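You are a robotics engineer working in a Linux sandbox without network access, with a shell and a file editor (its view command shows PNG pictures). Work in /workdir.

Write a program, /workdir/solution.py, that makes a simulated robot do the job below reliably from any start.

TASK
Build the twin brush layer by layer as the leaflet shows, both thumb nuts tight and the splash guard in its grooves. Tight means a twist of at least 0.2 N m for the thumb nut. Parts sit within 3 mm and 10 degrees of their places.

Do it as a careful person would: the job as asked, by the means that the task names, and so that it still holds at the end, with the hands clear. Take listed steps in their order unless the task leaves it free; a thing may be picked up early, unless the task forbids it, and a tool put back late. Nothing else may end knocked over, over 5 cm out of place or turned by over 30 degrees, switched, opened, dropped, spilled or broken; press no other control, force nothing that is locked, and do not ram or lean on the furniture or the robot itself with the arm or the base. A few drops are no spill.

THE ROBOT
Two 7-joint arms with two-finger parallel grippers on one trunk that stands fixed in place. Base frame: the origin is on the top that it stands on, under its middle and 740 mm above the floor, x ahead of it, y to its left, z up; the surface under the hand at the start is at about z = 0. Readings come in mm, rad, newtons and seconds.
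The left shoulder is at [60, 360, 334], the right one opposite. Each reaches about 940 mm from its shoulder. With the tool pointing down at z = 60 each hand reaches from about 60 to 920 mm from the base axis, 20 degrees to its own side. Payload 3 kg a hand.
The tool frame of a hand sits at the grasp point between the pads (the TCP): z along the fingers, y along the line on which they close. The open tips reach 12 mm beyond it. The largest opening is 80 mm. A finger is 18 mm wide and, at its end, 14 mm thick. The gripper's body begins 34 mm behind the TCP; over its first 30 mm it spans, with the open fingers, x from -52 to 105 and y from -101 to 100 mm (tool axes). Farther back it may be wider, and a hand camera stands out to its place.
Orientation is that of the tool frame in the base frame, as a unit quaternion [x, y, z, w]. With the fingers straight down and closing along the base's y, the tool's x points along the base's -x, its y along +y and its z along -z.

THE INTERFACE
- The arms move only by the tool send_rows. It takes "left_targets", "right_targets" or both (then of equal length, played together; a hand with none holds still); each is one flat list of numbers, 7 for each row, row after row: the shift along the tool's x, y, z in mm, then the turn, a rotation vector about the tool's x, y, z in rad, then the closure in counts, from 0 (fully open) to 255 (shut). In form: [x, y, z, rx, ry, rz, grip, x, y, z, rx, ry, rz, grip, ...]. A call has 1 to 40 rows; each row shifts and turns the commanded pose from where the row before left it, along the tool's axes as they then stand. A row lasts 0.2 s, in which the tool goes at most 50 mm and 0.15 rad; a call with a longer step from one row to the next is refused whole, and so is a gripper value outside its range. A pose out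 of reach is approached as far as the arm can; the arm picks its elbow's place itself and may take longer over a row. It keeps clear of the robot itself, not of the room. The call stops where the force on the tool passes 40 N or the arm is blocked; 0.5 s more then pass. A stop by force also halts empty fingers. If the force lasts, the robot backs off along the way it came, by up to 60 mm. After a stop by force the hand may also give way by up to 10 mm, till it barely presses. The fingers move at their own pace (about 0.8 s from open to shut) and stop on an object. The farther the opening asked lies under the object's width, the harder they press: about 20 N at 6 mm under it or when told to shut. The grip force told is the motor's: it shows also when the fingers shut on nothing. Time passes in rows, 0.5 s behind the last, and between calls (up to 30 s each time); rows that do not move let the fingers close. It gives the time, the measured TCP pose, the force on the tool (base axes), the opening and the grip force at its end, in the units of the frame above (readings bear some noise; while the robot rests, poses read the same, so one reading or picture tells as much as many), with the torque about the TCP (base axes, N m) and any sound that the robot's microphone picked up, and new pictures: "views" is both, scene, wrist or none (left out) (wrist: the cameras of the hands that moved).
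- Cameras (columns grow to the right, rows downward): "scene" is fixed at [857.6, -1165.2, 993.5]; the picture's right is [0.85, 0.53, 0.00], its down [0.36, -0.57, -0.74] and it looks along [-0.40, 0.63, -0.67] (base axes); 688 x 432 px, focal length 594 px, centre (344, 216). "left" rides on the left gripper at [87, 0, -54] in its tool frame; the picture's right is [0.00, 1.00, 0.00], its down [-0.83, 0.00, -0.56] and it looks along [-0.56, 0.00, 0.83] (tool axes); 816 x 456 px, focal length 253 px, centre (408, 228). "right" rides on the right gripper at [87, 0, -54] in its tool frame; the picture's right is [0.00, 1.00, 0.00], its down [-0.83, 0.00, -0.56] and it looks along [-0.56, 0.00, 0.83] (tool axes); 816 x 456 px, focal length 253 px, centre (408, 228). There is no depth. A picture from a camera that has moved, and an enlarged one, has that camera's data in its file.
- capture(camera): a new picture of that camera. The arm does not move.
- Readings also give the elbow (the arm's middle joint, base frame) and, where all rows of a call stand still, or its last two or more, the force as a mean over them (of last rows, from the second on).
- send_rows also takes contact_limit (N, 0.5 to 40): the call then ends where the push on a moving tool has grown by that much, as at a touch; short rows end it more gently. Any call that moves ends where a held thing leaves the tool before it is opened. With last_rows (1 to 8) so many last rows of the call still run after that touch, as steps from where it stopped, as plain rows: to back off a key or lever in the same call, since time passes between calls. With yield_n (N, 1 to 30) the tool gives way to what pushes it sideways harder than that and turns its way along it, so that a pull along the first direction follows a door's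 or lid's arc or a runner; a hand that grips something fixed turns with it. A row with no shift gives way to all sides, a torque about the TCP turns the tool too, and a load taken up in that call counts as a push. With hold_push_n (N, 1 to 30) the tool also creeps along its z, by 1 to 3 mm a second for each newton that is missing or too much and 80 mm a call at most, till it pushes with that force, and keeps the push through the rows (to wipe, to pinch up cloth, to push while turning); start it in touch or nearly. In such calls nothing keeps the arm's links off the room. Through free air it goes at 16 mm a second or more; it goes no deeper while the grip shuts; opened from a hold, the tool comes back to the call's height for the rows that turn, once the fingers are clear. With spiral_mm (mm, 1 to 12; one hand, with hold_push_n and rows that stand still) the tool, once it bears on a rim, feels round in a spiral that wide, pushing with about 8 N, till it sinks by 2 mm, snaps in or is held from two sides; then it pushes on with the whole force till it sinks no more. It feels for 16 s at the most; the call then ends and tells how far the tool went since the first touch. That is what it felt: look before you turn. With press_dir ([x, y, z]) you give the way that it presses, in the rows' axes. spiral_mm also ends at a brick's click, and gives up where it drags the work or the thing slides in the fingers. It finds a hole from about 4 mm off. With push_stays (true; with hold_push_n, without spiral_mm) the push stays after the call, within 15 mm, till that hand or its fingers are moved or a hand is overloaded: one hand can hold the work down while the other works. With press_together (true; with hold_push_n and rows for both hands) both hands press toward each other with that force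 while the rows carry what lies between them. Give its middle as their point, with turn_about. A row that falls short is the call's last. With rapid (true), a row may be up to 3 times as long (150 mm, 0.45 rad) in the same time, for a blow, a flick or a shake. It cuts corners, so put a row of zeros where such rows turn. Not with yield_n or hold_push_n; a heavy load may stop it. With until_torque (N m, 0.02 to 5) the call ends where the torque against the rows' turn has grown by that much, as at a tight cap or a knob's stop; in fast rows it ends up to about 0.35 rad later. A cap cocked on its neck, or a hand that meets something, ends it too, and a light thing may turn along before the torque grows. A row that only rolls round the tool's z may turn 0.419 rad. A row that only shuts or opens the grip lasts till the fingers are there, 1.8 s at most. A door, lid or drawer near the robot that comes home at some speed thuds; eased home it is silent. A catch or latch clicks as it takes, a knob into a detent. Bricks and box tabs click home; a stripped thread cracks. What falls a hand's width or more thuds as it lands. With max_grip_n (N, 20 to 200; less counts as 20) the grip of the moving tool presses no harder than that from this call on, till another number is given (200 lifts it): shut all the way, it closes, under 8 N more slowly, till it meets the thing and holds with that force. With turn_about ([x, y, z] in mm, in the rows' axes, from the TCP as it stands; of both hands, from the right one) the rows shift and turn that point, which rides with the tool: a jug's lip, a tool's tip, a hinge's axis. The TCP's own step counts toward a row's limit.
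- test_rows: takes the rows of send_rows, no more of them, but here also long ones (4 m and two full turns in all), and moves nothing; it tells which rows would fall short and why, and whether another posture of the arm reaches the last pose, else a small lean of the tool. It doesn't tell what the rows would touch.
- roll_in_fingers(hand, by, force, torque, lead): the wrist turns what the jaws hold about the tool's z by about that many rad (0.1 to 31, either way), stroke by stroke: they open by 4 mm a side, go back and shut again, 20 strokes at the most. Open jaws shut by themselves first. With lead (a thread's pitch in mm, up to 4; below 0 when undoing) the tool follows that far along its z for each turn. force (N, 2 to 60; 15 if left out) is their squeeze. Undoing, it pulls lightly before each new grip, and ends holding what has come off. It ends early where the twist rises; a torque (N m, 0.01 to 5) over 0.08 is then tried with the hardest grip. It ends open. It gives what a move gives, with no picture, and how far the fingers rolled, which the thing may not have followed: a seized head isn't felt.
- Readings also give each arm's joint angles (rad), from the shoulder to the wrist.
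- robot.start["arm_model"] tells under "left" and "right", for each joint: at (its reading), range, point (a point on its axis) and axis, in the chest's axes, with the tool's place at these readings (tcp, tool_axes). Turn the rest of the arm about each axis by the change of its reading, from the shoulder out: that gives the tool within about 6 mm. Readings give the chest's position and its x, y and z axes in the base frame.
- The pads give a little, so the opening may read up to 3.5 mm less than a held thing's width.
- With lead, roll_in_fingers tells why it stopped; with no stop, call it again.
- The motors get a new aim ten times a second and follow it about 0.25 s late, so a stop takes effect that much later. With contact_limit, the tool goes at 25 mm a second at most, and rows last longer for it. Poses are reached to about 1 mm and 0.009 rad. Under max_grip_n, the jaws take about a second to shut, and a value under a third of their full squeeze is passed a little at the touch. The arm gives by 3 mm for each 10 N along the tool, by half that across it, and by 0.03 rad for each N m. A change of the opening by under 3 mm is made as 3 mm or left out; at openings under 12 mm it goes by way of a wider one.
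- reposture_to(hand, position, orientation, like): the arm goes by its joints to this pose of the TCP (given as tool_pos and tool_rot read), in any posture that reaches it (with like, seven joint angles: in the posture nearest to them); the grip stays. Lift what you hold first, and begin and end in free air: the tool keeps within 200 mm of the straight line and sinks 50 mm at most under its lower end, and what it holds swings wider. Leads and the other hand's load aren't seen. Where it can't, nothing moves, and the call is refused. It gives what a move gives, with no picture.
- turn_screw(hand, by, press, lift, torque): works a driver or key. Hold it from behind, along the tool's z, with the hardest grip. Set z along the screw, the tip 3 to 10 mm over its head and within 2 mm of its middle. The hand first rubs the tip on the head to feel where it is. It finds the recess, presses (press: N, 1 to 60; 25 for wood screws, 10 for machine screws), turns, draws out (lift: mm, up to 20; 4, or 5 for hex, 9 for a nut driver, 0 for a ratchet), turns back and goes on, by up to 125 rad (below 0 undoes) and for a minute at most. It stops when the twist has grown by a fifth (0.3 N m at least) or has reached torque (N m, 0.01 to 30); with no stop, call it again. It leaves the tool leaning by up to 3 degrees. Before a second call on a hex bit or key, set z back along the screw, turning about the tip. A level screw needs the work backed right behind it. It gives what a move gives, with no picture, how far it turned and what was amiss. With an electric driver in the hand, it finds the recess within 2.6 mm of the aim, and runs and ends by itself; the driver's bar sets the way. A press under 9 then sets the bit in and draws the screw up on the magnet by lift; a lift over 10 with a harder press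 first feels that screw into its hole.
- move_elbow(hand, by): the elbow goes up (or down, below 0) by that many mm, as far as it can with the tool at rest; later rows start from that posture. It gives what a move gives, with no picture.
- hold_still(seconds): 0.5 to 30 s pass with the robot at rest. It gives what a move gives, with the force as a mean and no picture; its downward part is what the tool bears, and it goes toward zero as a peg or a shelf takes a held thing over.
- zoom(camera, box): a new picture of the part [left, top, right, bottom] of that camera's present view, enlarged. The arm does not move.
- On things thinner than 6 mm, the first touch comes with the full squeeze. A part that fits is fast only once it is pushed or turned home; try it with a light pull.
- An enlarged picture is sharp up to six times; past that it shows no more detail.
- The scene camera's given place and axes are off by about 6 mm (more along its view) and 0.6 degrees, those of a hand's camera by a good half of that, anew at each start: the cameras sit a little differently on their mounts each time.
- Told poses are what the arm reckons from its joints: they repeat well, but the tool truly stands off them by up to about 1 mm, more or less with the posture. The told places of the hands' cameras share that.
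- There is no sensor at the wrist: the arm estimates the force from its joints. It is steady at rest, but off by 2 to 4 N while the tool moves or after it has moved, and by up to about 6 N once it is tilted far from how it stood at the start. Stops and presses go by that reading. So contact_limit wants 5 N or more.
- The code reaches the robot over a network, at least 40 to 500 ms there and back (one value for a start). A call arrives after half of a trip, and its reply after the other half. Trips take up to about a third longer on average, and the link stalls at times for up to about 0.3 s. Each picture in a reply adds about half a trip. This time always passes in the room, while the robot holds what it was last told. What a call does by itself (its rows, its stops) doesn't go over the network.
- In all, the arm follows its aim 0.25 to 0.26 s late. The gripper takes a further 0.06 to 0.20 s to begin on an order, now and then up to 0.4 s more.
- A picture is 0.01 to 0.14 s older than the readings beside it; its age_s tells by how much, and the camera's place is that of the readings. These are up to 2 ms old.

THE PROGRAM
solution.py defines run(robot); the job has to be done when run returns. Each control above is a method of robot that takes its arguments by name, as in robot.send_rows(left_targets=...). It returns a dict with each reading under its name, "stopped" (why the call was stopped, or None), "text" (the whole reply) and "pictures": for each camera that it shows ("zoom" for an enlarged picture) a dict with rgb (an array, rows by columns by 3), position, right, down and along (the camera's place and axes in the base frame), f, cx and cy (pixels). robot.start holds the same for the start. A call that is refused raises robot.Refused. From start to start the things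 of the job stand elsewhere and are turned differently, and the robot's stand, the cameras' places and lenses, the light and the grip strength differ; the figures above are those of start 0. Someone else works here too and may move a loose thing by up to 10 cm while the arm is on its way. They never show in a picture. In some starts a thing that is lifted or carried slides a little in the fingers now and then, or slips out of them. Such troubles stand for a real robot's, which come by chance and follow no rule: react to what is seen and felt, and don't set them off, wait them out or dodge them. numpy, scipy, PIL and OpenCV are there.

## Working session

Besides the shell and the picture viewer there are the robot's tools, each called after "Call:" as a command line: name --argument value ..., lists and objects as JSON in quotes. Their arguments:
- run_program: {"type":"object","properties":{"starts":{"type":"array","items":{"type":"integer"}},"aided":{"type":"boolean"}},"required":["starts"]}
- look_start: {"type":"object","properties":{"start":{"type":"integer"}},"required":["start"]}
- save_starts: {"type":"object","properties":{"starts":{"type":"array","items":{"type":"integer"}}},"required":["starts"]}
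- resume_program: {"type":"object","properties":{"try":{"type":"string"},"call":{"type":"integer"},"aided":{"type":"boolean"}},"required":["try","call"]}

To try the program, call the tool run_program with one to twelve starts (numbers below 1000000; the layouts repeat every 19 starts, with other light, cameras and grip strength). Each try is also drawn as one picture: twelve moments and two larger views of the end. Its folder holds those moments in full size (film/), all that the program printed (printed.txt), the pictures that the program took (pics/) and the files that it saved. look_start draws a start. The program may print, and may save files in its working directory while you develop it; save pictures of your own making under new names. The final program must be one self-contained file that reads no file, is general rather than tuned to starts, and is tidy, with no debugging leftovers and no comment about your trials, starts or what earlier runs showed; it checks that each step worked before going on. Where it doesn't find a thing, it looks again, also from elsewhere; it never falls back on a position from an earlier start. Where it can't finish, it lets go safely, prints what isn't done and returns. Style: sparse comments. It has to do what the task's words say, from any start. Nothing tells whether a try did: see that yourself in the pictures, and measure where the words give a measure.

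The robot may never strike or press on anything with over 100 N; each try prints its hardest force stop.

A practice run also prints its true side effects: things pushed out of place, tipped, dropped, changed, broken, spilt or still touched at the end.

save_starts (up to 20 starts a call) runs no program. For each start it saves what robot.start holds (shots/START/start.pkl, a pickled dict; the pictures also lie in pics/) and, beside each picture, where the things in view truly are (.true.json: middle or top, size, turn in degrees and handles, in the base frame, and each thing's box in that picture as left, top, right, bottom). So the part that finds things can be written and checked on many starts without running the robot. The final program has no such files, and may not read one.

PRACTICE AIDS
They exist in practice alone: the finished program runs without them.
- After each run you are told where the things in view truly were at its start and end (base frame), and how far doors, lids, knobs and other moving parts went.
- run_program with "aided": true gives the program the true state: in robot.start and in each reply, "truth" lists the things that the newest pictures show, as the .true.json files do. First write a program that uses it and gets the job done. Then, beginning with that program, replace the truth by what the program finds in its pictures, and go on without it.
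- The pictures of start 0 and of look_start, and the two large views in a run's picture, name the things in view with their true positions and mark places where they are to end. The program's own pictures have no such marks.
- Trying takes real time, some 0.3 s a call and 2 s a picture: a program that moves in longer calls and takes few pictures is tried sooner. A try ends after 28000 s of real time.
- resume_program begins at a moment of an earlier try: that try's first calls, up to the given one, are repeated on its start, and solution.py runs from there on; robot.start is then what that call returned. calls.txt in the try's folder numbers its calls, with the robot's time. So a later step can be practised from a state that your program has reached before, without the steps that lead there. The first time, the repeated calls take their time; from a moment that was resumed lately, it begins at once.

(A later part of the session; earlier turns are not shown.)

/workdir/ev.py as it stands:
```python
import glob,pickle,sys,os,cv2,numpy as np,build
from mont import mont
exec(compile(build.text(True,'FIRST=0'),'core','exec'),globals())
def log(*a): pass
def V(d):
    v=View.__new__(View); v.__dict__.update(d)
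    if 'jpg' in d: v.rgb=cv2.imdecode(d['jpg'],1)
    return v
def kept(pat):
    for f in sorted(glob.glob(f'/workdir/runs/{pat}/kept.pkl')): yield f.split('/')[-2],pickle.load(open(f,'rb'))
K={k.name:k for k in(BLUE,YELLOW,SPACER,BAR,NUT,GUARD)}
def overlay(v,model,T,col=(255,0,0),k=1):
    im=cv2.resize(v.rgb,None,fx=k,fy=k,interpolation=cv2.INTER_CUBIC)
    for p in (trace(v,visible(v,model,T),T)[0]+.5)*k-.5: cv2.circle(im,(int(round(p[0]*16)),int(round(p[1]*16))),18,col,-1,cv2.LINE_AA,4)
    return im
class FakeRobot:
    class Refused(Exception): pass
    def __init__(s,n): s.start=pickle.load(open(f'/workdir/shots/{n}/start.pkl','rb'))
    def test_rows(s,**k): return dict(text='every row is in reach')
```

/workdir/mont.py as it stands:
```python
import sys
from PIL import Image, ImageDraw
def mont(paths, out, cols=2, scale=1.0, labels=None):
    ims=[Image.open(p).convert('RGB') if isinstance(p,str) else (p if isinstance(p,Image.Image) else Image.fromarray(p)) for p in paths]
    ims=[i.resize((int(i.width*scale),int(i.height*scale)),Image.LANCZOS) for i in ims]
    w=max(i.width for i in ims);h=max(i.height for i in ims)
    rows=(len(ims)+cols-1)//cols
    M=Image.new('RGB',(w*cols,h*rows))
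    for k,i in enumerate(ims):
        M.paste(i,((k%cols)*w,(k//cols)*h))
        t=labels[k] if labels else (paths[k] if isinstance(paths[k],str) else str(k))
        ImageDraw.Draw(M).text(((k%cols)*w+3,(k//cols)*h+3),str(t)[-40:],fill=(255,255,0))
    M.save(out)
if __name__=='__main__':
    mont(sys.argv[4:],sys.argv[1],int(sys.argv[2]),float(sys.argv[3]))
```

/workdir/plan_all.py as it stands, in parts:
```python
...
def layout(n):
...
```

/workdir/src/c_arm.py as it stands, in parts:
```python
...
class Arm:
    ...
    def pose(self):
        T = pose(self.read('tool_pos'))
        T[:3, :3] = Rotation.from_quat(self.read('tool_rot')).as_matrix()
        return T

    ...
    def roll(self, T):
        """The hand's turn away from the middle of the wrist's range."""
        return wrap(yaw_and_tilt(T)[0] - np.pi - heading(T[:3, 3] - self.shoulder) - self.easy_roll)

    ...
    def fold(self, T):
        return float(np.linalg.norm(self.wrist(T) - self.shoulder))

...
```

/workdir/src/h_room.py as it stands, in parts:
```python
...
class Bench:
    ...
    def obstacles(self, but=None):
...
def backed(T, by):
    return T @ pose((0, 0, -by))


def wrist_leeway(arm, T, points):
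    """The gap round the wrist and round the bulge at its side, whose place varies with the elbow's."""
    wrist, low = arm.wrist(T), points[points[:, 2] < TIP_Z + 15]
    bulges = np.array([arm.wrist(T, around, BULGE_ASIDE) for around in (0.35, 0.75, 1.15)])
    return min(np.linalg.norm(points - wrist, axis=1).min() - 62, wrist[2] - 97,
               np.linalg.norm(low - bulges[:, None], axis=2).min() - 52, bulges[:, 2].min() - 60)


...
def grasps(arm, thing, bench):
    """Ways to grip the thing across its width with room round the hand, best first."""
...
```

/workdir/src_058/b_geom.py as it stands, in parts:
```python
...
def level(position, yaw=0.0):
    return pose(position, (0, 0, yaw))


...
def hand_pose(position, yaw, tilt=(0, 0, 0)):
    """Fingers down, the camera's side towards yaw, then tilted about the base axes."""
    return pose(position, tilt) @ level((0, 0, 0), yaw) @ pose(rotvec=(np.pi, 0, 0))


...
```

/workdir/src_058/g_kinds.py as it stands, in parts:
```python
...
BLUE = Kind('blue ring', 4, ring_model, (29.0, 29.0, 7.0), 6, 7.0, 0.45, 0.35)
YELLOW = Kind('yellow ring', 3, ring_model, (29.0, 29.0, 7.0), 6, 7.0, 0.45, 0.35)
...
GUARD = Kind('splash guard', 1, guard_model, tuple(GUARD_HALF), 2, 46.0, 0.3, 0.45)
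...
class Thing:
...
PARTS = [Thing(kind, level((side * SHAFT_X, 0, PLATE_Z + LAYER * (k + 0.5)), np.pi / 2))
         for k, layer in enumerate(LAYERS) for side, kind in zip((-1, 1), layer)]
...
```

Call:
run_program --starts '[64,65,66,67,68,69,70,71,72,73,74,75]'

```text
start 64: the program ran to its end; ended at 847 s after 707 calls; force stops 0; side effects: none; picture: runs/058_start64/film.png
truly, at the start (base frame, mm): blue brush ring middle [267.0, -367.0, 7.0], turned -111.0 degrees; spacer middle [596.0, -405.0, 16.0], turned -45.0 degrees; yellow brush ring middle [415.0, -439.0, 16.0], turned 157.0 degrees; spacer middle [544.0, -178.0, 16.0], turned 67.0 degrees; blue brush ring middle [339.0, -134.0, 16.0], turned -23.0 degrees; spacer middle [644.0, -267.0, 16.0], turned 151.0 degrees; yellow brush ring middle [544.0, -340.0, 16.0], turned -12.0 degrees; spacer middle [195.0, 64.0, 16.0], turned -49.0 degrees; blue brush ring middle [207.0, -290.0, 7.0], turned -33.0 degrees; spacer middle [643.0, -344.0, 16.0], turned -33.0 degrees; yellow brush ring middle [516.0, -600.0, 7.0], turned -40.0 degrees; spacer middle [112.0, -118.0, 16.0], turned -172.0 degrees; blue brush ring middle [270.0, -44.0, 16.0], turned -169.0 degrees; spacer middle [616.0, -584.0, 16.0], turned -154.0 degrees; bridge bar middle [357.0, -322.0, 21.0], turned -45.0 degrees; splash guard middle [283.0, 35.0, 59.0], turned -45.0 degrees
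truly, at the end (base frame, mm): blue brush ring middle [409.0, -233.0, 88.0], turned 15.0 degrees; spacer middle [410.0, -232.0, 46.0], turned -46.0 degrees; yellow brush ring middle [446.0, -269.0, 46.0], turned -159.0 degrees; spacer middle [446.0, -269.0, 88.0], turned 75.0 degrees; blue brush ring middle [410.0, -232.0, 32.0], turned -46.0 degrees; spacer middle [410.0, -233.0, 74.0], turned -165.0 degrees; yellow brush ring middle [446.0, -269.0, 102.0], turned 15.0 degrees; blue brush ring middle [409.0, -233.0, 116.0], turned -46.0 degrees; spacer middle [446.0, -269.0, 60.0], turned 15.0 degrees; yellow brush ring middle [446.0, -269.0, 74.0], turned 15.0 degrees; spacer middle [446.0, -269.0, 116.0], turned 135.0 degrees; blue brush ring middle [409.0, -232.0, 60.0], turned -165.0 degrees; spacer middle [446.0, -269.0, 32.0], turned -104.0 degrees; bridge bar middle [427.0, -251.0, 127.0], turned -46.0 degrees; splash guard middle [463.0, -216.0, 75.0], turned -46.0 degrees; thumb nut middle [446.0, -269.0, 141.0], turned 61.0 degrees
Trouble: the spacer is no longer where it was seen.
The twin brush is built.

start 65: the program ran to its end; ended at 928 s after 689 calls; force stops 0; side effects: none; picture: runs/058_start65/film.png
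truly, at the start (base frame, mm): blue brush ring middle [368.0, -436.0, 10.0], turned 110.0 degrees; spacer middle [652.0, -334.0, 16.0], turned 127.0 degrees; yellow brush ring middle [294.0, -368.0, 10.0], turned -50.0 degrees; spacer middle [544.0, -176.0, 16.0], turned -114.0 degrees; blue brush ring middle [324.0, -154.0, 16.0], turned 178.0 degrees; spacer middle [605.0, -286.0, 16.0], turned 30.0 degrees; yellow brush ring middle [544.0, -340.0, 16.0], turned -12.0 degrees; spacer middle [385.0, -20.0, 16.0], turned -89.0 degrees; blue brush ring middle [164.0, -195.0, 16.0], turned 105.0 degrees; spacer middle [483.0, -114.0, 16.0], turned 27.0 degrees; yellow brush ring middle [267.0, -267.0, 16.0], turned -85.0 degrees; spacer middle [105.0, -88.0, 16.0], turned 137.0 degrees; blue brush ring middle [272.0, -67.0, 16.0], turned 21.0 degrees; spacer middle [596.0, -567.0, 16.0], turned -107.0 degrees; bridge bar middle [357.0, -322.0, 21.0], turned -45.0 degrees; splash guard middle [283.0, 35.0, 59.0], turned -45.0 degrees
truly, at the end (base frame, mm): blue brush ring middle [410.0, -232.0, 88.0], turned -167.0 degrees; spacer middle [409.0, -232.0, 46.0], turned 134.0 degrees; yellow brush ring middle [446.0, -270.0, 74.0], turned 13.0 degrees; spacer middle [410.0, -232.0, 74.0], turned -106.0 degrees; blue brush ring middle [410.0, -232.0, 60.0], turned 134.0 degrees; spacer middle [446.0, -270.0, 60.0], turned 14.0 degrees; yellow brush ring middle [446.0, -270.0, 46.0], turned 14.0 degrees; spacer middle [410.0, -232.0, 102.0], turned -167.0 degrees; blue brush ring middle [410.0, -233.0, 116.0], turned 13.0 degrees; spacer middle [446.0, -270.0, 88.0], turned 13.0 degrees; yellow brush ring middle [446.0, -270.0, 102.0], turned -167.0 degrees;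 spacer middle [446.0, -270.0, 116.0], turned 73.0 degrees; blue brush ring middle [410.0, -233.0, 32.0], turned 14.0 degrees; spacer middle [446.0, -270.0, 32.0], turned -46.0 degrees; bridge bar middle [428.0, -251.0, 127.0], turned -48.0 degrees; splash guard middle [463.0, -216.0, 75.0], turned -46.0 degrees
The twin brush is built.

start 66: the program ran to its end; ended at 1341 s after 933 calls; force stops 0; side effects: none; picture: runs/058_start66/film.png
truly, at the start (base frame, mm): blue brush ring middle [248.0, -294.0, 14.0], turned -82.0 degrees; spacer middle [628.0, -402.0, 16.0], turned 132.0 degrees; yellow brush ring middle [307.0, -488.0, 7.0], turned 132.0 degrees; spacer middle [503.0, -156.0, 16.0], turned -40.0 degrees; blue brush ring middle [339.0, -134.0, 16.0], turned -23.0 degrees; spacer middle [599.0, -306.0, 16.0], turned 20.0 degrees; yellow brush ring middle [521.0, -353.0, 16.0], turned -150.0 degrees; spacer middle [323.0, 57.0, 16.0], turned 80.0 degrees; blue brush ring middle [149.0, -172.0, 16.0], turned -158.0 degrees; spacer middle [676.0, -342.0, 16.0], turned 162.0 degrees; yellow brush ring middle [395.0, -602.0, 7.0], turned 22.0 degrees; blue brush ring middle [247.0, -14.0, 16.0], turned 62.0 degrees; spacer middle [549.0, -440.0, 16.0], turned -22.0 degrees; bridge bar middle [357.0, -322.0, 21.0], turned -45.0 degrees; splash guard middle [283.0, 35.0, 59.0], turned -45.0 degrees; thumb nut middle [141.0, 54.0, 18.0], turned 171.0 degrees
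truly, at the end (base frame, mm): blue brush ring middle [409.0, -232.0, 116.0], turned -107.0 degrees; spacer middle [409.0, -232.0, 74.0], turned 134.0 degrees; yellow brush ring middle [446.0, -269.0, 102.0], turned 76.0 degrees; spacer middle [410.0, -233.0, 102.0], turned 13.0 degrees; blue brush ring middle [410.0, -232.0, 32.0], turned -47.0 degrees; spacer middle [446.0, -270.0, 60.0], turned 14.0 degrees; yellow brush ring middle [446.0, -270.0, 74.0], turned -166.0 degrees; spacer middle [446.0, -270.0, 116.0], turned -46.0 degrees; blue brush ring middle [409.0, -232.0, 88.0], turned -107.0 degrees; spacer middle [447.0, -270.0, 32.0], turned -166.0 degrees; yellow brush ring middle [446.0, -270.0, 46.0], turned 74.0 degrees; blue brush ring middle [409.0, -232.0, 60.0], turned 13.0 degrees; spacer middle [410.0, -232.0, 46.0], turned 13.0 degrees; bridge bar middle [427.0, -251.0, 127.0], turned -47.0 degrees; splash guard middle [464.0, -216.0, 75.0], turned -45.0 degrees; thumb nut middle [446.0, -269.0, 141.0], turned -160.0 degrees
Trouble: the bridge bar left the fingers.
Trouble: the fingers did not close on the spacer.
Trouble: the spacer left the fingers.
Trouble: the spacer left the fingers.
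Trouble: the thumb nut left the fingers.
Trouble: the thumb nut is no longer where it was seen.
Trouble: the thumb nut left the fingers.
The twin brush is built.

start 67: the program ran to its end; ended at 903 s after 718 calls; force stops 0; side effects: none; picture: runs/058_start67/film.png
truly, at the start (base frame, mm): blue brush ring middle [318.0, -474.0, 7.0], turned -71.0 degrees; spacer middle [670.0, -360.0, 16.0], turned 120.0 degrees; yellow brush ring middle [241.0, -364.0, 7.0], turned 124.0 degrees; spacer middle [451.0, -99.0, 16.0], turned 147.0 degrees; blue brush ring middle [327.0, -150.0, 16.0], turned 76.0 degrees; spacer middle [527.0, -183.0, 16.0], turned -75.0 degrees; yellow brush ring middle [567.0, -293.0, 16.0], turned -64.0 degrees; spacer middle [298.0, 85.0, 16.0], turned -114.0 degrees; blue brush ring middle [173.0, -137.0, 16.0], turned -120.0 degrees; spacer middle [595.0, -217.0, 16.0], turned 49.0 degrees; yellow brush ring middle [497.0, -443.0, 16.0], turned -178.0 degrees; spacer middle [45.0, -160.0, 7.0], turned 44.0 degrees; blue brush ring middle [272.0, -67.0, 16.0], turned 21.0 degrees; spacer middle [653.0, -583.0, 16.0], turned 59.0 degrees; bridge bar middle [357.0, -322.0, 21.0], turned -45.0 degrees; splash guard middle [283.0, 35.0, 59.0], turned -45.0 degrees
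truly, at the end (base frame, mm): blue brush ring middle [409.0, -232.0, 88.0], turned -47.0 degrees; spacer middle [409.0, -232.0, 46.0], turned 134.0 degrees; yellow brush ring middle [445.0, -269.0, 102.0], turned 74.0 degrees; spacer middle [445.0, -269.0, 60.0], turned 134.0 degrees; blue brush ring middle [409.0, -232.0, 32.0], turned 75.0 degrees; spacer middle [445.0, -269.0, 88.0], turned -166.0 degrees; yellow brush ring middle [445.0, -269.0, 74.0], turned -46.0 degrees; blue brush ring middle [409.0, -232.0, 116.0], turned -107.0 degrees; spacer middle [409.0, -232.0, 74.0], turned 14.0 degrees; yellow brush ring middle [445.0, -269.0, 46.0], turned -166.0 degrees; spacer middle [445.0, -269.0, 116.0], turned -46.0 degrees; blue brush ring middle [409.0, -232.0, 60.0], turned -46.0 degrees; spacer middle [445.0, -269.0, 32.0], turned 74.0 degrees; bridge bar middle [426.0, -250.0, 127.0], turned -47.0 degrees; splash guard middle [463.0, -216.0, 75.0], turned -46.0 degrees; thumb nut middle [445.0, -269.0, 141.0], turned 2.0 degrees
The twin brush is built.

start 68: the program ran to its end; ended at 832 s after 678 calls; force stops 1, the hardest at 40 N; side effects: none; picture: runs/058_start68/film.png
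truly, at the start (base frame, mm): blue brush ring middle [250.0, -304.0, 13.0], turned -34.0 degrees; spacer middle [633.0, -403.0, 16.0], turned 142.0 degrees; yellow brush ring middle [431.0, -463.0, 16.0], turned -111.0 degrees; spacer middle [332.0, -103.0, 16.0], turned 49.0 degrees; blue brush ring middle [498.0, -156.0, 16.0], turned 110.0 degrees; spacer middle [574.0, -245.0, 16.0], turned 171.0 degrees; yellow brush ring middle [533.0, -335.0, 16.0], turned 0.0 degrees; spacer middle [368.0, -43.0, 16.0], turned 6.0 degrees; blue brush ring middle [146.0, -192.0, 14.0], turned 154.0 degrees; spacer middle [698.0, -329.0, 16.0], turned 22.0 degrees; yellow brush ring middle [521.0, -563.0, 15.0], turned 26.0 degrees; spacer middle [110.0, -45.0, 16.0], turned 138.0 degrees; blue brush ring middle [277.0, -59.0, 16.0], turned -155.0 degrees; spacer middle [621.0, -557.0, 16.0], turned 172.0 degrees; bridge bar middle [357.0, -322.0, 21.0], turned -45.0 degrees; splash guard middle [283.0, 35.0, 59.0], turned -45.0 degrees
truly, at the end (base frame, mm): blue brush ring middle [410.0, -233.0, 88.0], turned -44.0 degrees; spacer middle [447.0, -270.0, 32.0], turned 135.0 degrees; yellow brush ring middle [447.0, -270.0, 46.0], turned -105.0 degrees; blue brush ring middle [410.0, -232.0, 60.0], turned 134.0 degrees; spacer middle [446.0, -270.0, 88.0], turned 135.0 degrees; yellow brush ring middle [446.0, -270.0, 74.0], turned 14.0 degrees; spacer middle [410.0, -232.0, 102.0], turned -46.0 degrees; blue brush ring middle [410.0, -233.0, 116.0], turned 75.0 degrees; spacer middle [446.0, -270.0, 60.0], turned 73.0 degrees; yellow brush ring middle [446.0, -269.0, 102.0], turned 76.0 degrees; spacer middle [446.0, -270.0, 115.0], turned 135.0 degrees; blue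 brush ring middle [410.0, -233.0, 32.0], turned 135.0 degrees; spacer middle [410.0, -233.0, 46.0], turned -166.0 degrees; bridge bar middle [429.0, -251.0, 127.0], turned -46.0 degrees; splash guard middle [464.0, -216.0, 75.0], turned -46.0 degrees; thumb nut middle [446.0, -270.0, 140.0], turned 147.0 degrees
The twin brush is built.

start 69: the program ran to its end; ended at 937 s after 720 calls; force stops 0; side effects: none; picture: runs/058_start69/film.png
truly, at the start (base frame, mm): blue brush ring middle [214.0, -260.0, 14.0], turned -10.0 degrees; spacer middle [596.0, -405.0, 16.0], turned -45.0 degrees; yellow brush ring middle [408.0, -488.0, 7.0], turned -127.0 degrees; spacer middle [475.0, -101.0, 16.0], turned 70.0 degrees; blue brush ring middle [339.0, -134.0, 16.0], turned -23.0 degrees; spacer middle [568.0, -224.0, 16.0], turned 47.0 degrees; yellow brush ring middle [539.0, -329.0, 16.0], turned -47.0 degrees; blue brush ring middle [119.0, -207.0, 7.0], turned -56.0 degrees; spacer middle [519.0, -142.0, 16.0], turned 23.0 degrees; yellow brush ring middle [246.0, -379.0, 7.0], turned -36.0 degrees; spacer middle [284.0, -209.0, 16.0], turned 122.0 degrees; blue brush ring middle [231.0, -80.0, 16.0], turned -81.0 degrees; spacer middle [503.0, -649.0, 7.0], turned -59.0 degrees; bridge bar middle [357.0, -322.0, 21.0], turned -45.0 degrees; splash guard middle [283.0, 35.0, 59.0], turned -45.0 degrees; thumb nut middle [165.0, -19.0, 18.0], turned -79.0 degrees
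truly, at the end (base frame, mm): blue brush ring middle [410.0, -232.0, 116.0], turned -47.0 degrees; spacer middle [446.0, -270.0, 32.0], turned 14.0 degrees; yellow brush ring middle [446.0, -270.0, 74.0], turned -106.0 degrees; spacer middle [409.0, -232.0, 74.0], turned 14.0 degrees; blue brush ring middle [410.0, -232.0, 32.0], turned -46.0 degrees; spacer middle [446.0, -270.0, 60.0], turned 14.0 degrees; yellow brush ring middle [446.0, -270.0, 46.0], turned -46.0 degrees; spacer middle [445.0, -270.0, 116.0], turned -46.0 degrees; blue brush ring middle [409.0, -232.0, 88.0], turned -43.0 degrees; spacer middle [445.0, -270.0, 88.0], turned -47.0 degrees; yellow brush ring middle [446.0, -270.0, 102.0], turned -46.0 degrees; spacer middle [409.0, -232.0, 102.0], turned 74.0 degrees; blue brush ring middle [409.0, -232.0, 60.0], turned -105.0 degrees; spacer middle [409.0, -232.0, 46.0], turned 14.0 degrees; bridge bar middle [427.0, -251.0, 127.0], turned -47.0 degrees; splash guard middle [463.0, -216.0, 75.0], turned -46.0 degrees
The twin brush is built.

start 70: the program ran to its end; ended at 841 s after 679 calls; force stops 0; side effects: none; picture: runs/058_start70/film.png
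truly, at the start (base frame, mm): blue brush ring middle [90.0, -202.0, 7.0], turned 46.0 degrees; spacer middle [596.0, -405.0, 16.0], turned -45.0 degrees; yellow brush ring middle [248.0, -206.0, 16.0], turned -71.0 degrees; spacer middle [414.0, -88.0, 16.0], turned -28.0 degrees; blue brush ring middle [339.0, -134.0, 16.0], turned -23.0 degrees; spacer middle [559.0, -209.0, 16.0], turned -122.0 degrees; yellow brush ring middle [544.0, -340.0, 16.0], turned -12.0 degrees; spacer middle [368.0, -43.0, 16.0], turned 6.0 degrees; spacer middle [471.0, -119.0, 16.0], turned -85.0 degrees; yellow brush ring middle [461.0, -504.0, 15.0], turned -135.0 degrees; spacer middle [115.0, -75.0, 16.0], turned -57.0 degrees; blue brush ring middle [220.0, -39.0, 16.0], turned 26.0 degrees; spacer middle [664.0, -615.0, 14.0], turned -112.0 degrees; bridge bar middle [357.0, -322.0, 21.0], turned -45.0 degrees; splash guard middle [283.0, 35.0, 59.0], turned -45.0 degrees; thumb nut middle [142.0, 4.0, 18.0], turned -154.0 degrees
truly, at the end (base frame, mm): blue brush ring middle [410.0, -232.0, 116.0], turned -47.0 degrees; spacer middle [410.0, -232.0, 46.0], turned -46.0 degrees; yellow brush ring middle [446.0, -270.0, 102.0], turned -167.0 degrees; spacer middle [446.0, -270.0, 88.0], turned -47.0 degrees; blue brush ring middle [410.0, -233.0, 32.0], turned -46.0 degrees; spacer middle [446.0, -270.0, 60.0], turned -165.0 degrees; yellow brush ring middle [446.0, -270.0, 46.0], turned 14.0 degrees; blue brush ring middle [410.0, -232.0, 88.0], turned -166.0 degrees; spacer middle [447.0, -270.0, 32.0], turned -46.0 degrees; yellow brush ring middle [446.0, -270.0, 74.0], turned -107.0 degrees; spacer middle [446.0, -270.0, 116.0], turned -107.0 degrees; blue brush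 ring middle [410.0, -233.0, 60.0], turned -49.0 degrees; spacer middle [410.0, -232.0, 102.0], turned -107.0 degrees; bridge bar middle [428.0, -251.0, 127.0], turned -47.0 degrees; splash guard middle [464.0, -216.0, 75.0], turned -46.0 degrees; thumb nut middle [446.0, -270.0, 141.0], turned -63.0 degrees
The twin brush is built.

start 71: the program ran to its end; ended at 1095 s after 900 calls; force stops 1, the hardest at 40 N; side effects: none; picture: runs/058_start71/film.png
truly, at the start (base frame, mm): blue brush ring middle [287.0, -422.0, 7.0], turned 93.0 degrees; spacer middle [593.0, -271.0, 16.0], turned 76.0 degrees; yellow brush ring middle [451.0, -436.0, 16.0], turned -51.0 degrees; spacer middle [467.0, -92.0, 16.0], turned 47.0 degrees; blue brush ring middle [334.0, -170.0, 16.0], turned -138.0 degrees; spacer middle [530.0, -215.0, 16.0], turned -125.0 degrees; yellow brush ring middle [516.0, -337.0, 16.0], turned -43.0 degrees; spacer middle [185.0, 73.0, 16.0], turned 18.0 degrees; blue brush ring middle [214.0, -182.0, 16.0], turned 35.0 degrees; spacer middle [636.0, -380.0, 16.0], turned -11.0 degrees; yellow brush ring middle [548.0, -504.0, 16.0], turned -160.0 degrees; spacer middle [100.0, -121.0, 16.0], turned -63.0 degrees; blue brush ring middle [378.0, -43.0, 16.0], turned -45.0 degrees; spacer middle [571.0, -588.0, 16.0], turned 122.0 degrees; bridge bar middle [357.0, -322.0, 21.0], turned -45.0 degrees; splash guard middle [283.0, 35.0, 59.0], turned -45.0 degrees
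truly, at the end (base frame, mm): blue brush ring middle [410.0, -232.0, 88.0], turned -166.0 degrees; spacer middle [410.0, -232.0, 46.0], turned 74.0 degrees; yellow brush ring middle [446.0, -269.0, 46.0], turned -44.0 degrees; spacer middle [446.0, -269.0, 60.0], turned 16.0 degrees; blue brush ring middle [410.0, -232.0, 32.0], turned -166.0 degrees; spacer middle [410.0, -233.0, 102.0], turned -166.0 degrees; yellow brush ring middle [446.0, -269.0, 102.0], turned -46.0 degrees; blue brush ring middle [410.0, -232.0, 116.0], turned 74.0 degrees; spacer middle [410.0, -232.0, 74.0], turned 14.0 degrees; yellow brush ring middle [446.0, -269.0, 74.0], turned -104.0 degrees; spacer middle [446.0, -269.0, 116.0], turned 14.0 degrees; blue brush ring middle [410.0, -232.0, 60.0], turned -46.0 degrees; spacer middle [446.0, -269.0, 32.0], turned -166.0 degrees; bridge bar middle [427.0, -252.0, 127.0], turned -46.0 degrees; splash guard middle [464.0, -216.0, 75.0], turned -46.0 degrees; thumb nut middle [446.0, -270.0, 141.0], turned 70.0 degrees
Trouble: the fingers did not close on the yellow ring.
Trouble: the spacer is no longer where it was seen.
Trouble: the spacer is no longer where it was seen.
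Trouble: the spacer is no longer where it was seen.
Trouble: the splash guard does not go into its grooves.
The twin brush is built.

start 72: the program ran to its end; ended at 1225 s after 1502 calls; force stops 0; side effects: none; picture: runs/058_start72/film.png
truly, at the start (base frame, mm): blue brush ring middle [349.0, -403.0, 13.0], turned -58.0 degrees; spacer middle [441.0, -123.0, 16.0], turned -78.0 degrees; yellow brush ring middle [269.0, -364.0, 7.0], turned -134.0 degrees; spacer middle [526.0, -168.0, 16.0], turned 54.0 degrees; blue brush ring middle [339.0, -134.0, 16.0], turned -23.0 degrees; spacer middle [581.0, -243.0, 16.0], turned -8.0 degrees; yellow brush ring middle [583.0, -354.0, 16.0], turned 59.0 degrees; spacer middle [390.0, -30.0, 16.0], turned -157.0 degrees; blue brush ring middle [185.0, -148.0, 16.0], turned 109.0 degrees; spacer middle [658.0, -296.0, 16.0], turned 52.0 degrees; yellow brush ring middle [393.0, -552.0, 7.0], turned -14.0 degrees; spacer middle [117.0, -43.0, 16.0], turned 64.0 degrees; blue brush ring middle [272.0, -67.0, 16.0], turned 21.0 degrees; spacer middle [570.0, -451.0, 16.0], turned -147.0 degrees; bridge bar middle [357.0, -322.0, 21.0], turned -45.0 degrees; splash guard middle [283.0, 35.0, 59.0], turned -45.0 degrees
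truly, at the end (base frame, mm): blue brush ring middle [409.0, -233.0, 88.0], turned 14.0 degrees; spacer middle [447.0, -269.0, 88.0], turned -105.0 degrees; yellow brush ring middle [188.0, -342.0, 7.0], turned -134.0 degrees; spacer middle [526.0, -168.0, 16.0], turned 54.0 degrees; blue brush ring middle [409.0, -232.0, 60.0], turned -45.0 degrees; spacer middle [446.0, -269.0, 60.0], turned 15.0 degrees; yellow brush ring middle [446.0, -269.0, 74.0], turned 75.0 degrees; spacer middle [410.0, -233.0, 102.0], turned -165.0 degrees; blue brush ring middle [185.0, -148.0, 16.0], turned 109.0 degrees; spacer middle [446.0, -269.0, 32.0], turned 75.0 degrees; yellow brush ring middle [446.0, -269.0, 46.0], turned 15.0 degrees; blue brush ring middle [409.0, -233.0, 32.0], turned 15.0 degrees; spacer middle [409.0, -232.0, 46.0], turned -105.0 degrees; bridge bar middle [615.0, -555.0, 14.0], turned -75.0 degrees; splash guard middle [283.0, 35.0, 59.0], turned -45.0 degrees; thumb nut middle [221.0, 6.0, 18.0], turned 117.0 degrees
Trouble: the yellow ring is no longer where it was seen.
Trouble: the hand has no room at the yellow ring.
Trouble: the hand has no room at the yellow ring.
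Trouble: the hand has no room at the yellow ring.
Trouble: the hand has no room at the yellow ring.
Trouble: the hand has no room at the yellow ring.
Trouble: the hand has no room at the yellow ring.
Trouble: the hand has no room at the yellow ring.
Trouble: the hand has no room at the yellow ring.
Trouble: the hand has no room at the yellow ring.
Giving up: the trouble does not go away.
Not fitted: yellow ring, blue ring, spacer, bridge bar, thumb nut, thumb nut, splash guard.

start 73: the program ran to its end; ended at 970 s after 762 calls; force stops 0; side effects: none; picture: runs/058_start73/film.png
truly, at the start (base frame, mm): blue brush ring middle [216.0, -262.0, 14.0], turned -146.0 degrees; spacer middle [549.0, -174.0, 16.0], turned 59.0 degrees; yellow brush ring middle [412.0, -388.0, 16.0], turned 47.0 degrees; spacer middle [437.0, -62.0, 16.0], turned 107.0 degrees; blue brush ring middle [339.0, -134.0, 16.0], turned -23.0 degrees; spacer middle [648.0, -355.0, 16.0], turned 157.0 degrees; yellow brush ring middle [571.0, -314.0, 16.0], turned 177.0 degrees; blue brush ring middle [104.0, -164.0, 11.0], turned -149.0 degrees; spacer middle [484.0, -119.0, 16.0], turned -179.0 degrees; yellow brush ring middle [440.0, -496.0, 12.0], turned 60.0 degrees; spacer middle [136.0, -27.0, 16.0], turned 60.0 degrees; blue brush ring middle [206.0, -62.0, 16.0], turned 91.0 degrees; spacer middle [623.0, -558.0, 16.0], turned -137.0 degrees; bridge bar middle [357.0, -322.0, 21.0], turned -45.0 degrees; splash guard middle [283.0, 35.0, 59.0], turned -45.0 degrees; thumb nut middle [191.0, 69.0, 18.0], turned 153.0 degrees
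truly, at the end (base frame, mm): blue brush ring middle [410.0, -232.0, 116.0], turned -171.0 degrees; spacer middle [410.0, -232.0, 102.0], turned 75.0 degrees; yellow brush ring middle [446.0, -269.0, 74.0], turned 75.0 degrees; spacer middle [446.0, -270.0, 88.0], turned 74.0 degrees; blue brush ring middle [410.0, -233.0, 32.0], turned -45.0 degrees; spacer middle [410.0, -232.0, 46.0], turned -166.0 degrees; yellow brush ring middle [446.0, -270.0, 46.0], turned -165.0 degrees; spacer middle [446.0, -269.0, 115.0], turned 15.0 degrees; blue brush ring middle [409.0, -232.0, 88.0], turned 134.0 degrees; spacer middle [409.0, -233.0, 74.0], turned 134.0 degrees; yellow brush ring middle [446.0, -269.0, 101.0], turned 135.0 degrees; blue brush ring middle [410.0, -233.0, 60.0], turned 14.0 degrees; spacer middle [446.0, -270.0, 32.0], turned -105.0 degrees; bridge bar middle [429.0, -251.0, 127.0], turned -45.0 degrees; splash guard middle [464.0, -216.0, 75.0], turned -46.0 degrees; thumb nut middle [446.0, -270.0, 140.0], turned -172.0 degrees
Trouble: the fingers did not get round the yellow ring.
Trouble: the hand has no room at the spacer.
Trouble: the hand has no room at the spacer.
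The twin brush is built.

start 74: the program ran to its end; ended at 1006 s after 747 calls; force stops 0; side effects: none; picture: runs/058_start74/film.png
truly, at the start (base frame, mm): blue brush ring middle [201.0, -246.0, 14.0], turned -32.0 degrees; spacer middle [626.0, -342.0, 16.0], turned -21.0 degrees; yellow brush ring middle [417.0, -457.0, 15.0], turned 29.0 degrees; spacer middle [463.0, -114.0, 16.0], turned 123.0 degrees; blue brush ring middle [389.0, -79.0, 16.0], turned -161.0 degrees; spacer middle [549.0, -192.0, 16.0], turned 112.0 degrees; yellow brush ring middle [522.0, -334.0, 16.0], turned -149.0 degrees; spacer middle [329.0, 80.0, 16.0], turned -116.0 degrees; blue brush ring middle [76.0, -206.0, 7.0], turned -26.0 degrees; spacer middle [608.0, -279.0, 16.0], turned -70.0 degrees; yellow brush ring middle [503.0, -499.0, 16.0], turned -59.0 degrees; spacer middle [115.0, -42.0, 16.0], turned -49.0 degrees; spacer middle [578.0, -593.0, 16.0], turned 73.0 degrees; bridge bar middle [357.0, -322.0, 21.0], turned -45.0 degrees; splash guard middle [283.0, 35.0, 59.0], turned -45.0 degrees; thumb nut middle [728.0, -387.0, 18.0], turned -100.0 degrees
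truly, at the end (base frame, mm): blue brush ring middle [410.0, -233.0, 116.0], turned -105.0 degrees; spacer middle [409.0, -233.0, 46.0], turned -45.0 degrees; yellow brush ring middle [446.0, -270.0, 74.0], turned 75.0 degrees; spacer middle [446.0, -270.0, 60.0], turned 75.0 degrees; blue brush ring middle [410.0, -233.0, 32.0], turned -165.0 degrees; spacer middle [446.0, -270.0, 88.0], turned 135.0 degrees; yellow brush ring middle [446.0, -270.0, 102.0], turned -165.0 degrees; spacer middle [446.0, -270.0, 116.0], turned 135.0 degrees; blue brush ring middle [410.0, -232.0, 88.0], turned -46.0 degrees; spacer middle [409.0, -233.0, 74.0], turned -45.0 degrees; yellow brush ring middle [446.0, -270.0, 46.0], turned -45.0 degrees; blue brush ring middle [409.0, -232.0, 60.0], turned -165.0 degrees; spacer middle [446.0, -270.0, 32.0], turned 135.0 degrees; bridge bar middle [427.0, -251.0, 127.0], turned -46.0 degrees; splash guard middle [463.0, -216.0, 75.0], turned -45.0 degrees; thumb nut middle [446.0, -270.0, 141.0], turned 173.0 degrees
Trouble: the right arm did not get where it was sent.
Trouble: it found no way there; nothing moved.
Trouble: it found no way there; nothing moved.
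The twin brush is built.

start 75: the program ran to its end; ended at 962 s after 766 calls; force stops 1, the hardest at 40 N; side effects: none; picture: runs/058_start75/film.png
truly, at the start (base frame, mm): blue brush ring middle [197.0, -247.0, 13.0], turned 103.0 degrees; spacer middle [596.0, -405.0, 16.0], turned -45.0 degrees; yellow brush ring middle [409.0, -439.0, 16.0], turned -120.0 degrees; spacer middle [451.0, -78.0, 16.0], turned 55.0 degrees; blue brush ring middle [333.0, -151.0, 16.0], turned -127.0 degrees; spacer middle [609.0, -273.0, 16.0], turned 42.0 degrees; yellow brush ring middle [518.0, -355.0, 16.0], turned 179.0 degrees; spacer middle [368.0, -43.0, 16.0], turned 6.0 degrees; blue brush ring middle [239.0, -357.0, 7.0], turned 158.0 degrees; spacer middle [633.0, -361.0, 16.0], turned 97.0 degrees; yellow brush ring middle [505.0, -498.0, 16.0], turned -27.0 degrees; spacer middle [123.0, -106.0, 16.0], turned 156.0 degrees; blue brush ring middle [210.0, -21.0, 16.0], turned -30.0 degrees; spacer middle [628.0, -615.0, 16.0], turned 49.0 degrees; bridge bar middle [357.0, -322.0, 21.0], turned -45.0 degrees; splash guard middle [283.0, 35.0, 59.0], turned -45.0 degrees
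truly, at the end (base frame, mm): blue brush ring middle [410.0, -233.0, 88.0], turned 132.0 degrees; spacer middle [446.0, -269.0, 60.0], turned -46.0 degrees; yellow brush ring middle [446.0, -269.0, 74.0], turned -106.0 degrees; spacer middle [446.0, -270.0, 88.0], turned 74.0 degrees; blue brush ring middle [410.0, -232.0, 60.0], turned -166.0 degrees; spacer middle [410.0, -232.0, 74.0], turned 74.0 degrees; yellow brush ring middle [446.0, -270.0, 102.0], turned -166.0 degrees; blue brush ring middle [410.0, -233.0, 116.0], turned 133.0 degrees; spacer middle [446.0, -270.0, 32.0], turned 134.0 degrees; yellow brush ring middle [446.0, -270.0, 46.0], turned 14.0 degrees; spacer middle [446.0, -270.0, 116.0], turned 74.0 degrees; blue brush ring middle [410.0, -232.0, 32.0], turned -48.0 degrees; spacer middle [410.0, -233.0, 46.0], turned 74.0 degrees; bridge bar middle [428.0, -251.0, 127.0], turned -48.0 degrees; splash guard middle [464.0, -216.0, 75.0], turned -46.0 degrees; thumb nut middle [446.0, -270.0, 141.0], turned 126.0 degrees
Trouble: the fingers did not get round the blue ring.
Trouble: the fingers did not get round the blue ring.
Trouble: the splash guard left the fingers.
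The twin brush is built.
```

```bash
cd /workdir; ls runs/058_start64 runs/058_start64/film; python3 - <<'E'
import cv2,numpy as np
ims=[]
for n in range(64,76):
    im=cv2.imread(f'runs/058_start{n}/film.png'); c=im[620:980,640:1280][40:300,140:520].copy()
    cv2.putText(c,str(n),(5,22),0,0.8,(255,255,255),2); ims.append(c)
cv2.imwrite('v/ends.png',np.vstack([np.hstack(ims[i:i+4]) for i in (0,4,8)]))
E
cat > s.py <<'E'
from plan_all import *
import ev
J=layout(15); arm=J.arm
J.bench.holder=next(t.pose for t in J.bench.loose if t.kind is GUARD)
J.bench.fitted=list(PARTS[:11]); th=Thing(YELLOW,level((188,-342,7)))
J.bench.loose=[th,Thing(BLUE,level((185,-148,16)))]+[t for t in J.bench.loose if t.kind is GUARD]
arm.aim=J.hub; pts=J.bench.obstacles(th)
print(arm.shoulder,len(grasps(arm,th,J.bench)))
for lean in (0,16,25,33,40,45,50,55):
  o=[]
  for yaw in np.arange(0,360,30):
    T=hand_pose((188,-342,16),np.radians(yaw))@pose(rotvec=(0,np.radians(lean),0)); P=backed(T,70)
    o.append('%d:%d/%d,%d,r%.1f'%(yaw,arm.fold(T),arm.fold(P),min(wrist_leeway(arm,T,pts),wrist_leeway(arm,P,pts)),arm.roll(T)) if arm.fold(P)>170 else '')
  print(lean,' '.join(x for x in o if x))
E
python3 s.py; grep -c . runs/058_start72/calls.txt; tail -45 runs/058_start72/calls.txt | awk '{printf "%s ",$4}'
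```

```text
runs/058_start64:
calls.txt
film
film.png
pics
printed.txt
solution.py

runs/058_start64/film:
00_0s.png
01_44s.png
02_75s.png
03_114s.png
04_150s.png
05_211s.png
06_262s.png
07_366s.png
08_453s.png
09_623s.png
10_731s.png
11_847s.png
[  59.7 -360.   334. ] 14
0 
16 
25 
33 150:182/194,115,r-1.4 180:193/209,116,r-0.9 210:190/204,132,r-0.4 240:173/181,118,r0.1
40 120:181/192,128,r-2.0 150:207/228,96,r-1.4 180:220/244,89,r-0.9 210:216/239,121,r-0.4 240:196/213,104,r0.1 270:167/171,105,r0.6
45 120:198/215,121,r-2.0 150:226/252,84,r-1.4 180:239/269,68,r-0.9 210:235/263,107,r-0.4 240:214/237,93,r0.1 270:182/193,87,r0.6
50 90:177/186,111,r-2.5 120:215/238,113,r-2.0 150:245/276,74,r-1.4 180:259/293,46,r-0.9 210:254/288,84,r-0.4 240:232/260,82,r0.1 270:198/215,68,r0.6
55 90:193/209,101,r-2.5 120:233/261,104,r-2.0 150:264/299,66,r-1.4 180:278/317,24,r-0.9 210:274/311,61,r-0.4 240:251/284,69,r0.1 270:215/238,49,r0.6 300:174/182,69,r1.2
1502
test_rows test_rows test_rows test_rows test_rows test_rows test_rows test_rows test_rows test_rows test_rows test_rows test_rows test_rows test_rows test_rows test_rows test_rows test_rows test_rows test_rows test_rows test_rows test_rows test_rows test_rows test_rows test_rows test_rows test_rows test_rows test_rows test_rows test_rows test_rows test_rows test_rows test_rows send_rows test_rows move_elbow send_rows send_rows send_rows send_rows 
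```

View /workdir/v/ends.png

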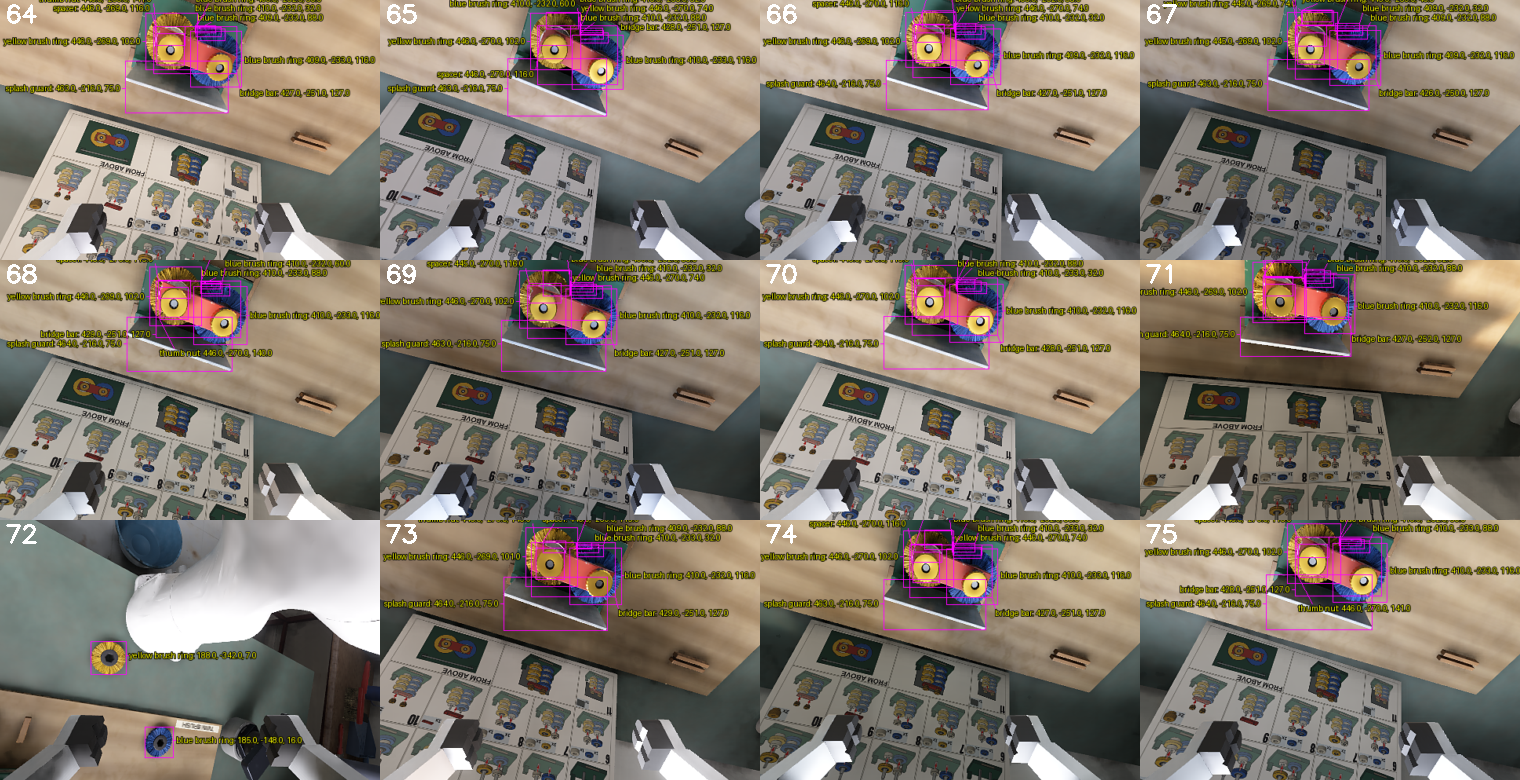

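```bash
cd /workdir && md5sum solution.py && wc -l solution.py src/* && ls | head -80
```

```text
58fd0ca440eaf4853c342e6cc50ca628  solution.py
  1754 solution.py
    22 src/a_const.py
    14 src/a_head.py
   105 src/b_geom.py
   194 src/c_arm.py
   180 src/d_fit.py
    44 src/dev_collect.py
    40 src/dev_log.py
    54 src/dev_phys.py
    96 src/dev_stage1.py
    87 src/e_see.py
    73 src/f_models.py
   152 src/g_kinds.py
   247 src/h_room.py
   719 src/i_job.py
    21 src/x_roll.py
  3802 total
__pycache__
ba.pkl
ba.py
basefit.pkl
build.py
dv.py
ed.py
ev.py
ev1.py
fitbase.py
fitdisc.py
g1.py
hard.pkl
lg.sh
lib0.py
mk.sh
mont.py
pics
plan_all.py
resume.py
runs
s.py
s2.py
shots
sim_all.py
solution.py
src
src_023
src_035
src_050
src_052
src_057
src_058
start0
t2.py
tri.py
v
x
```

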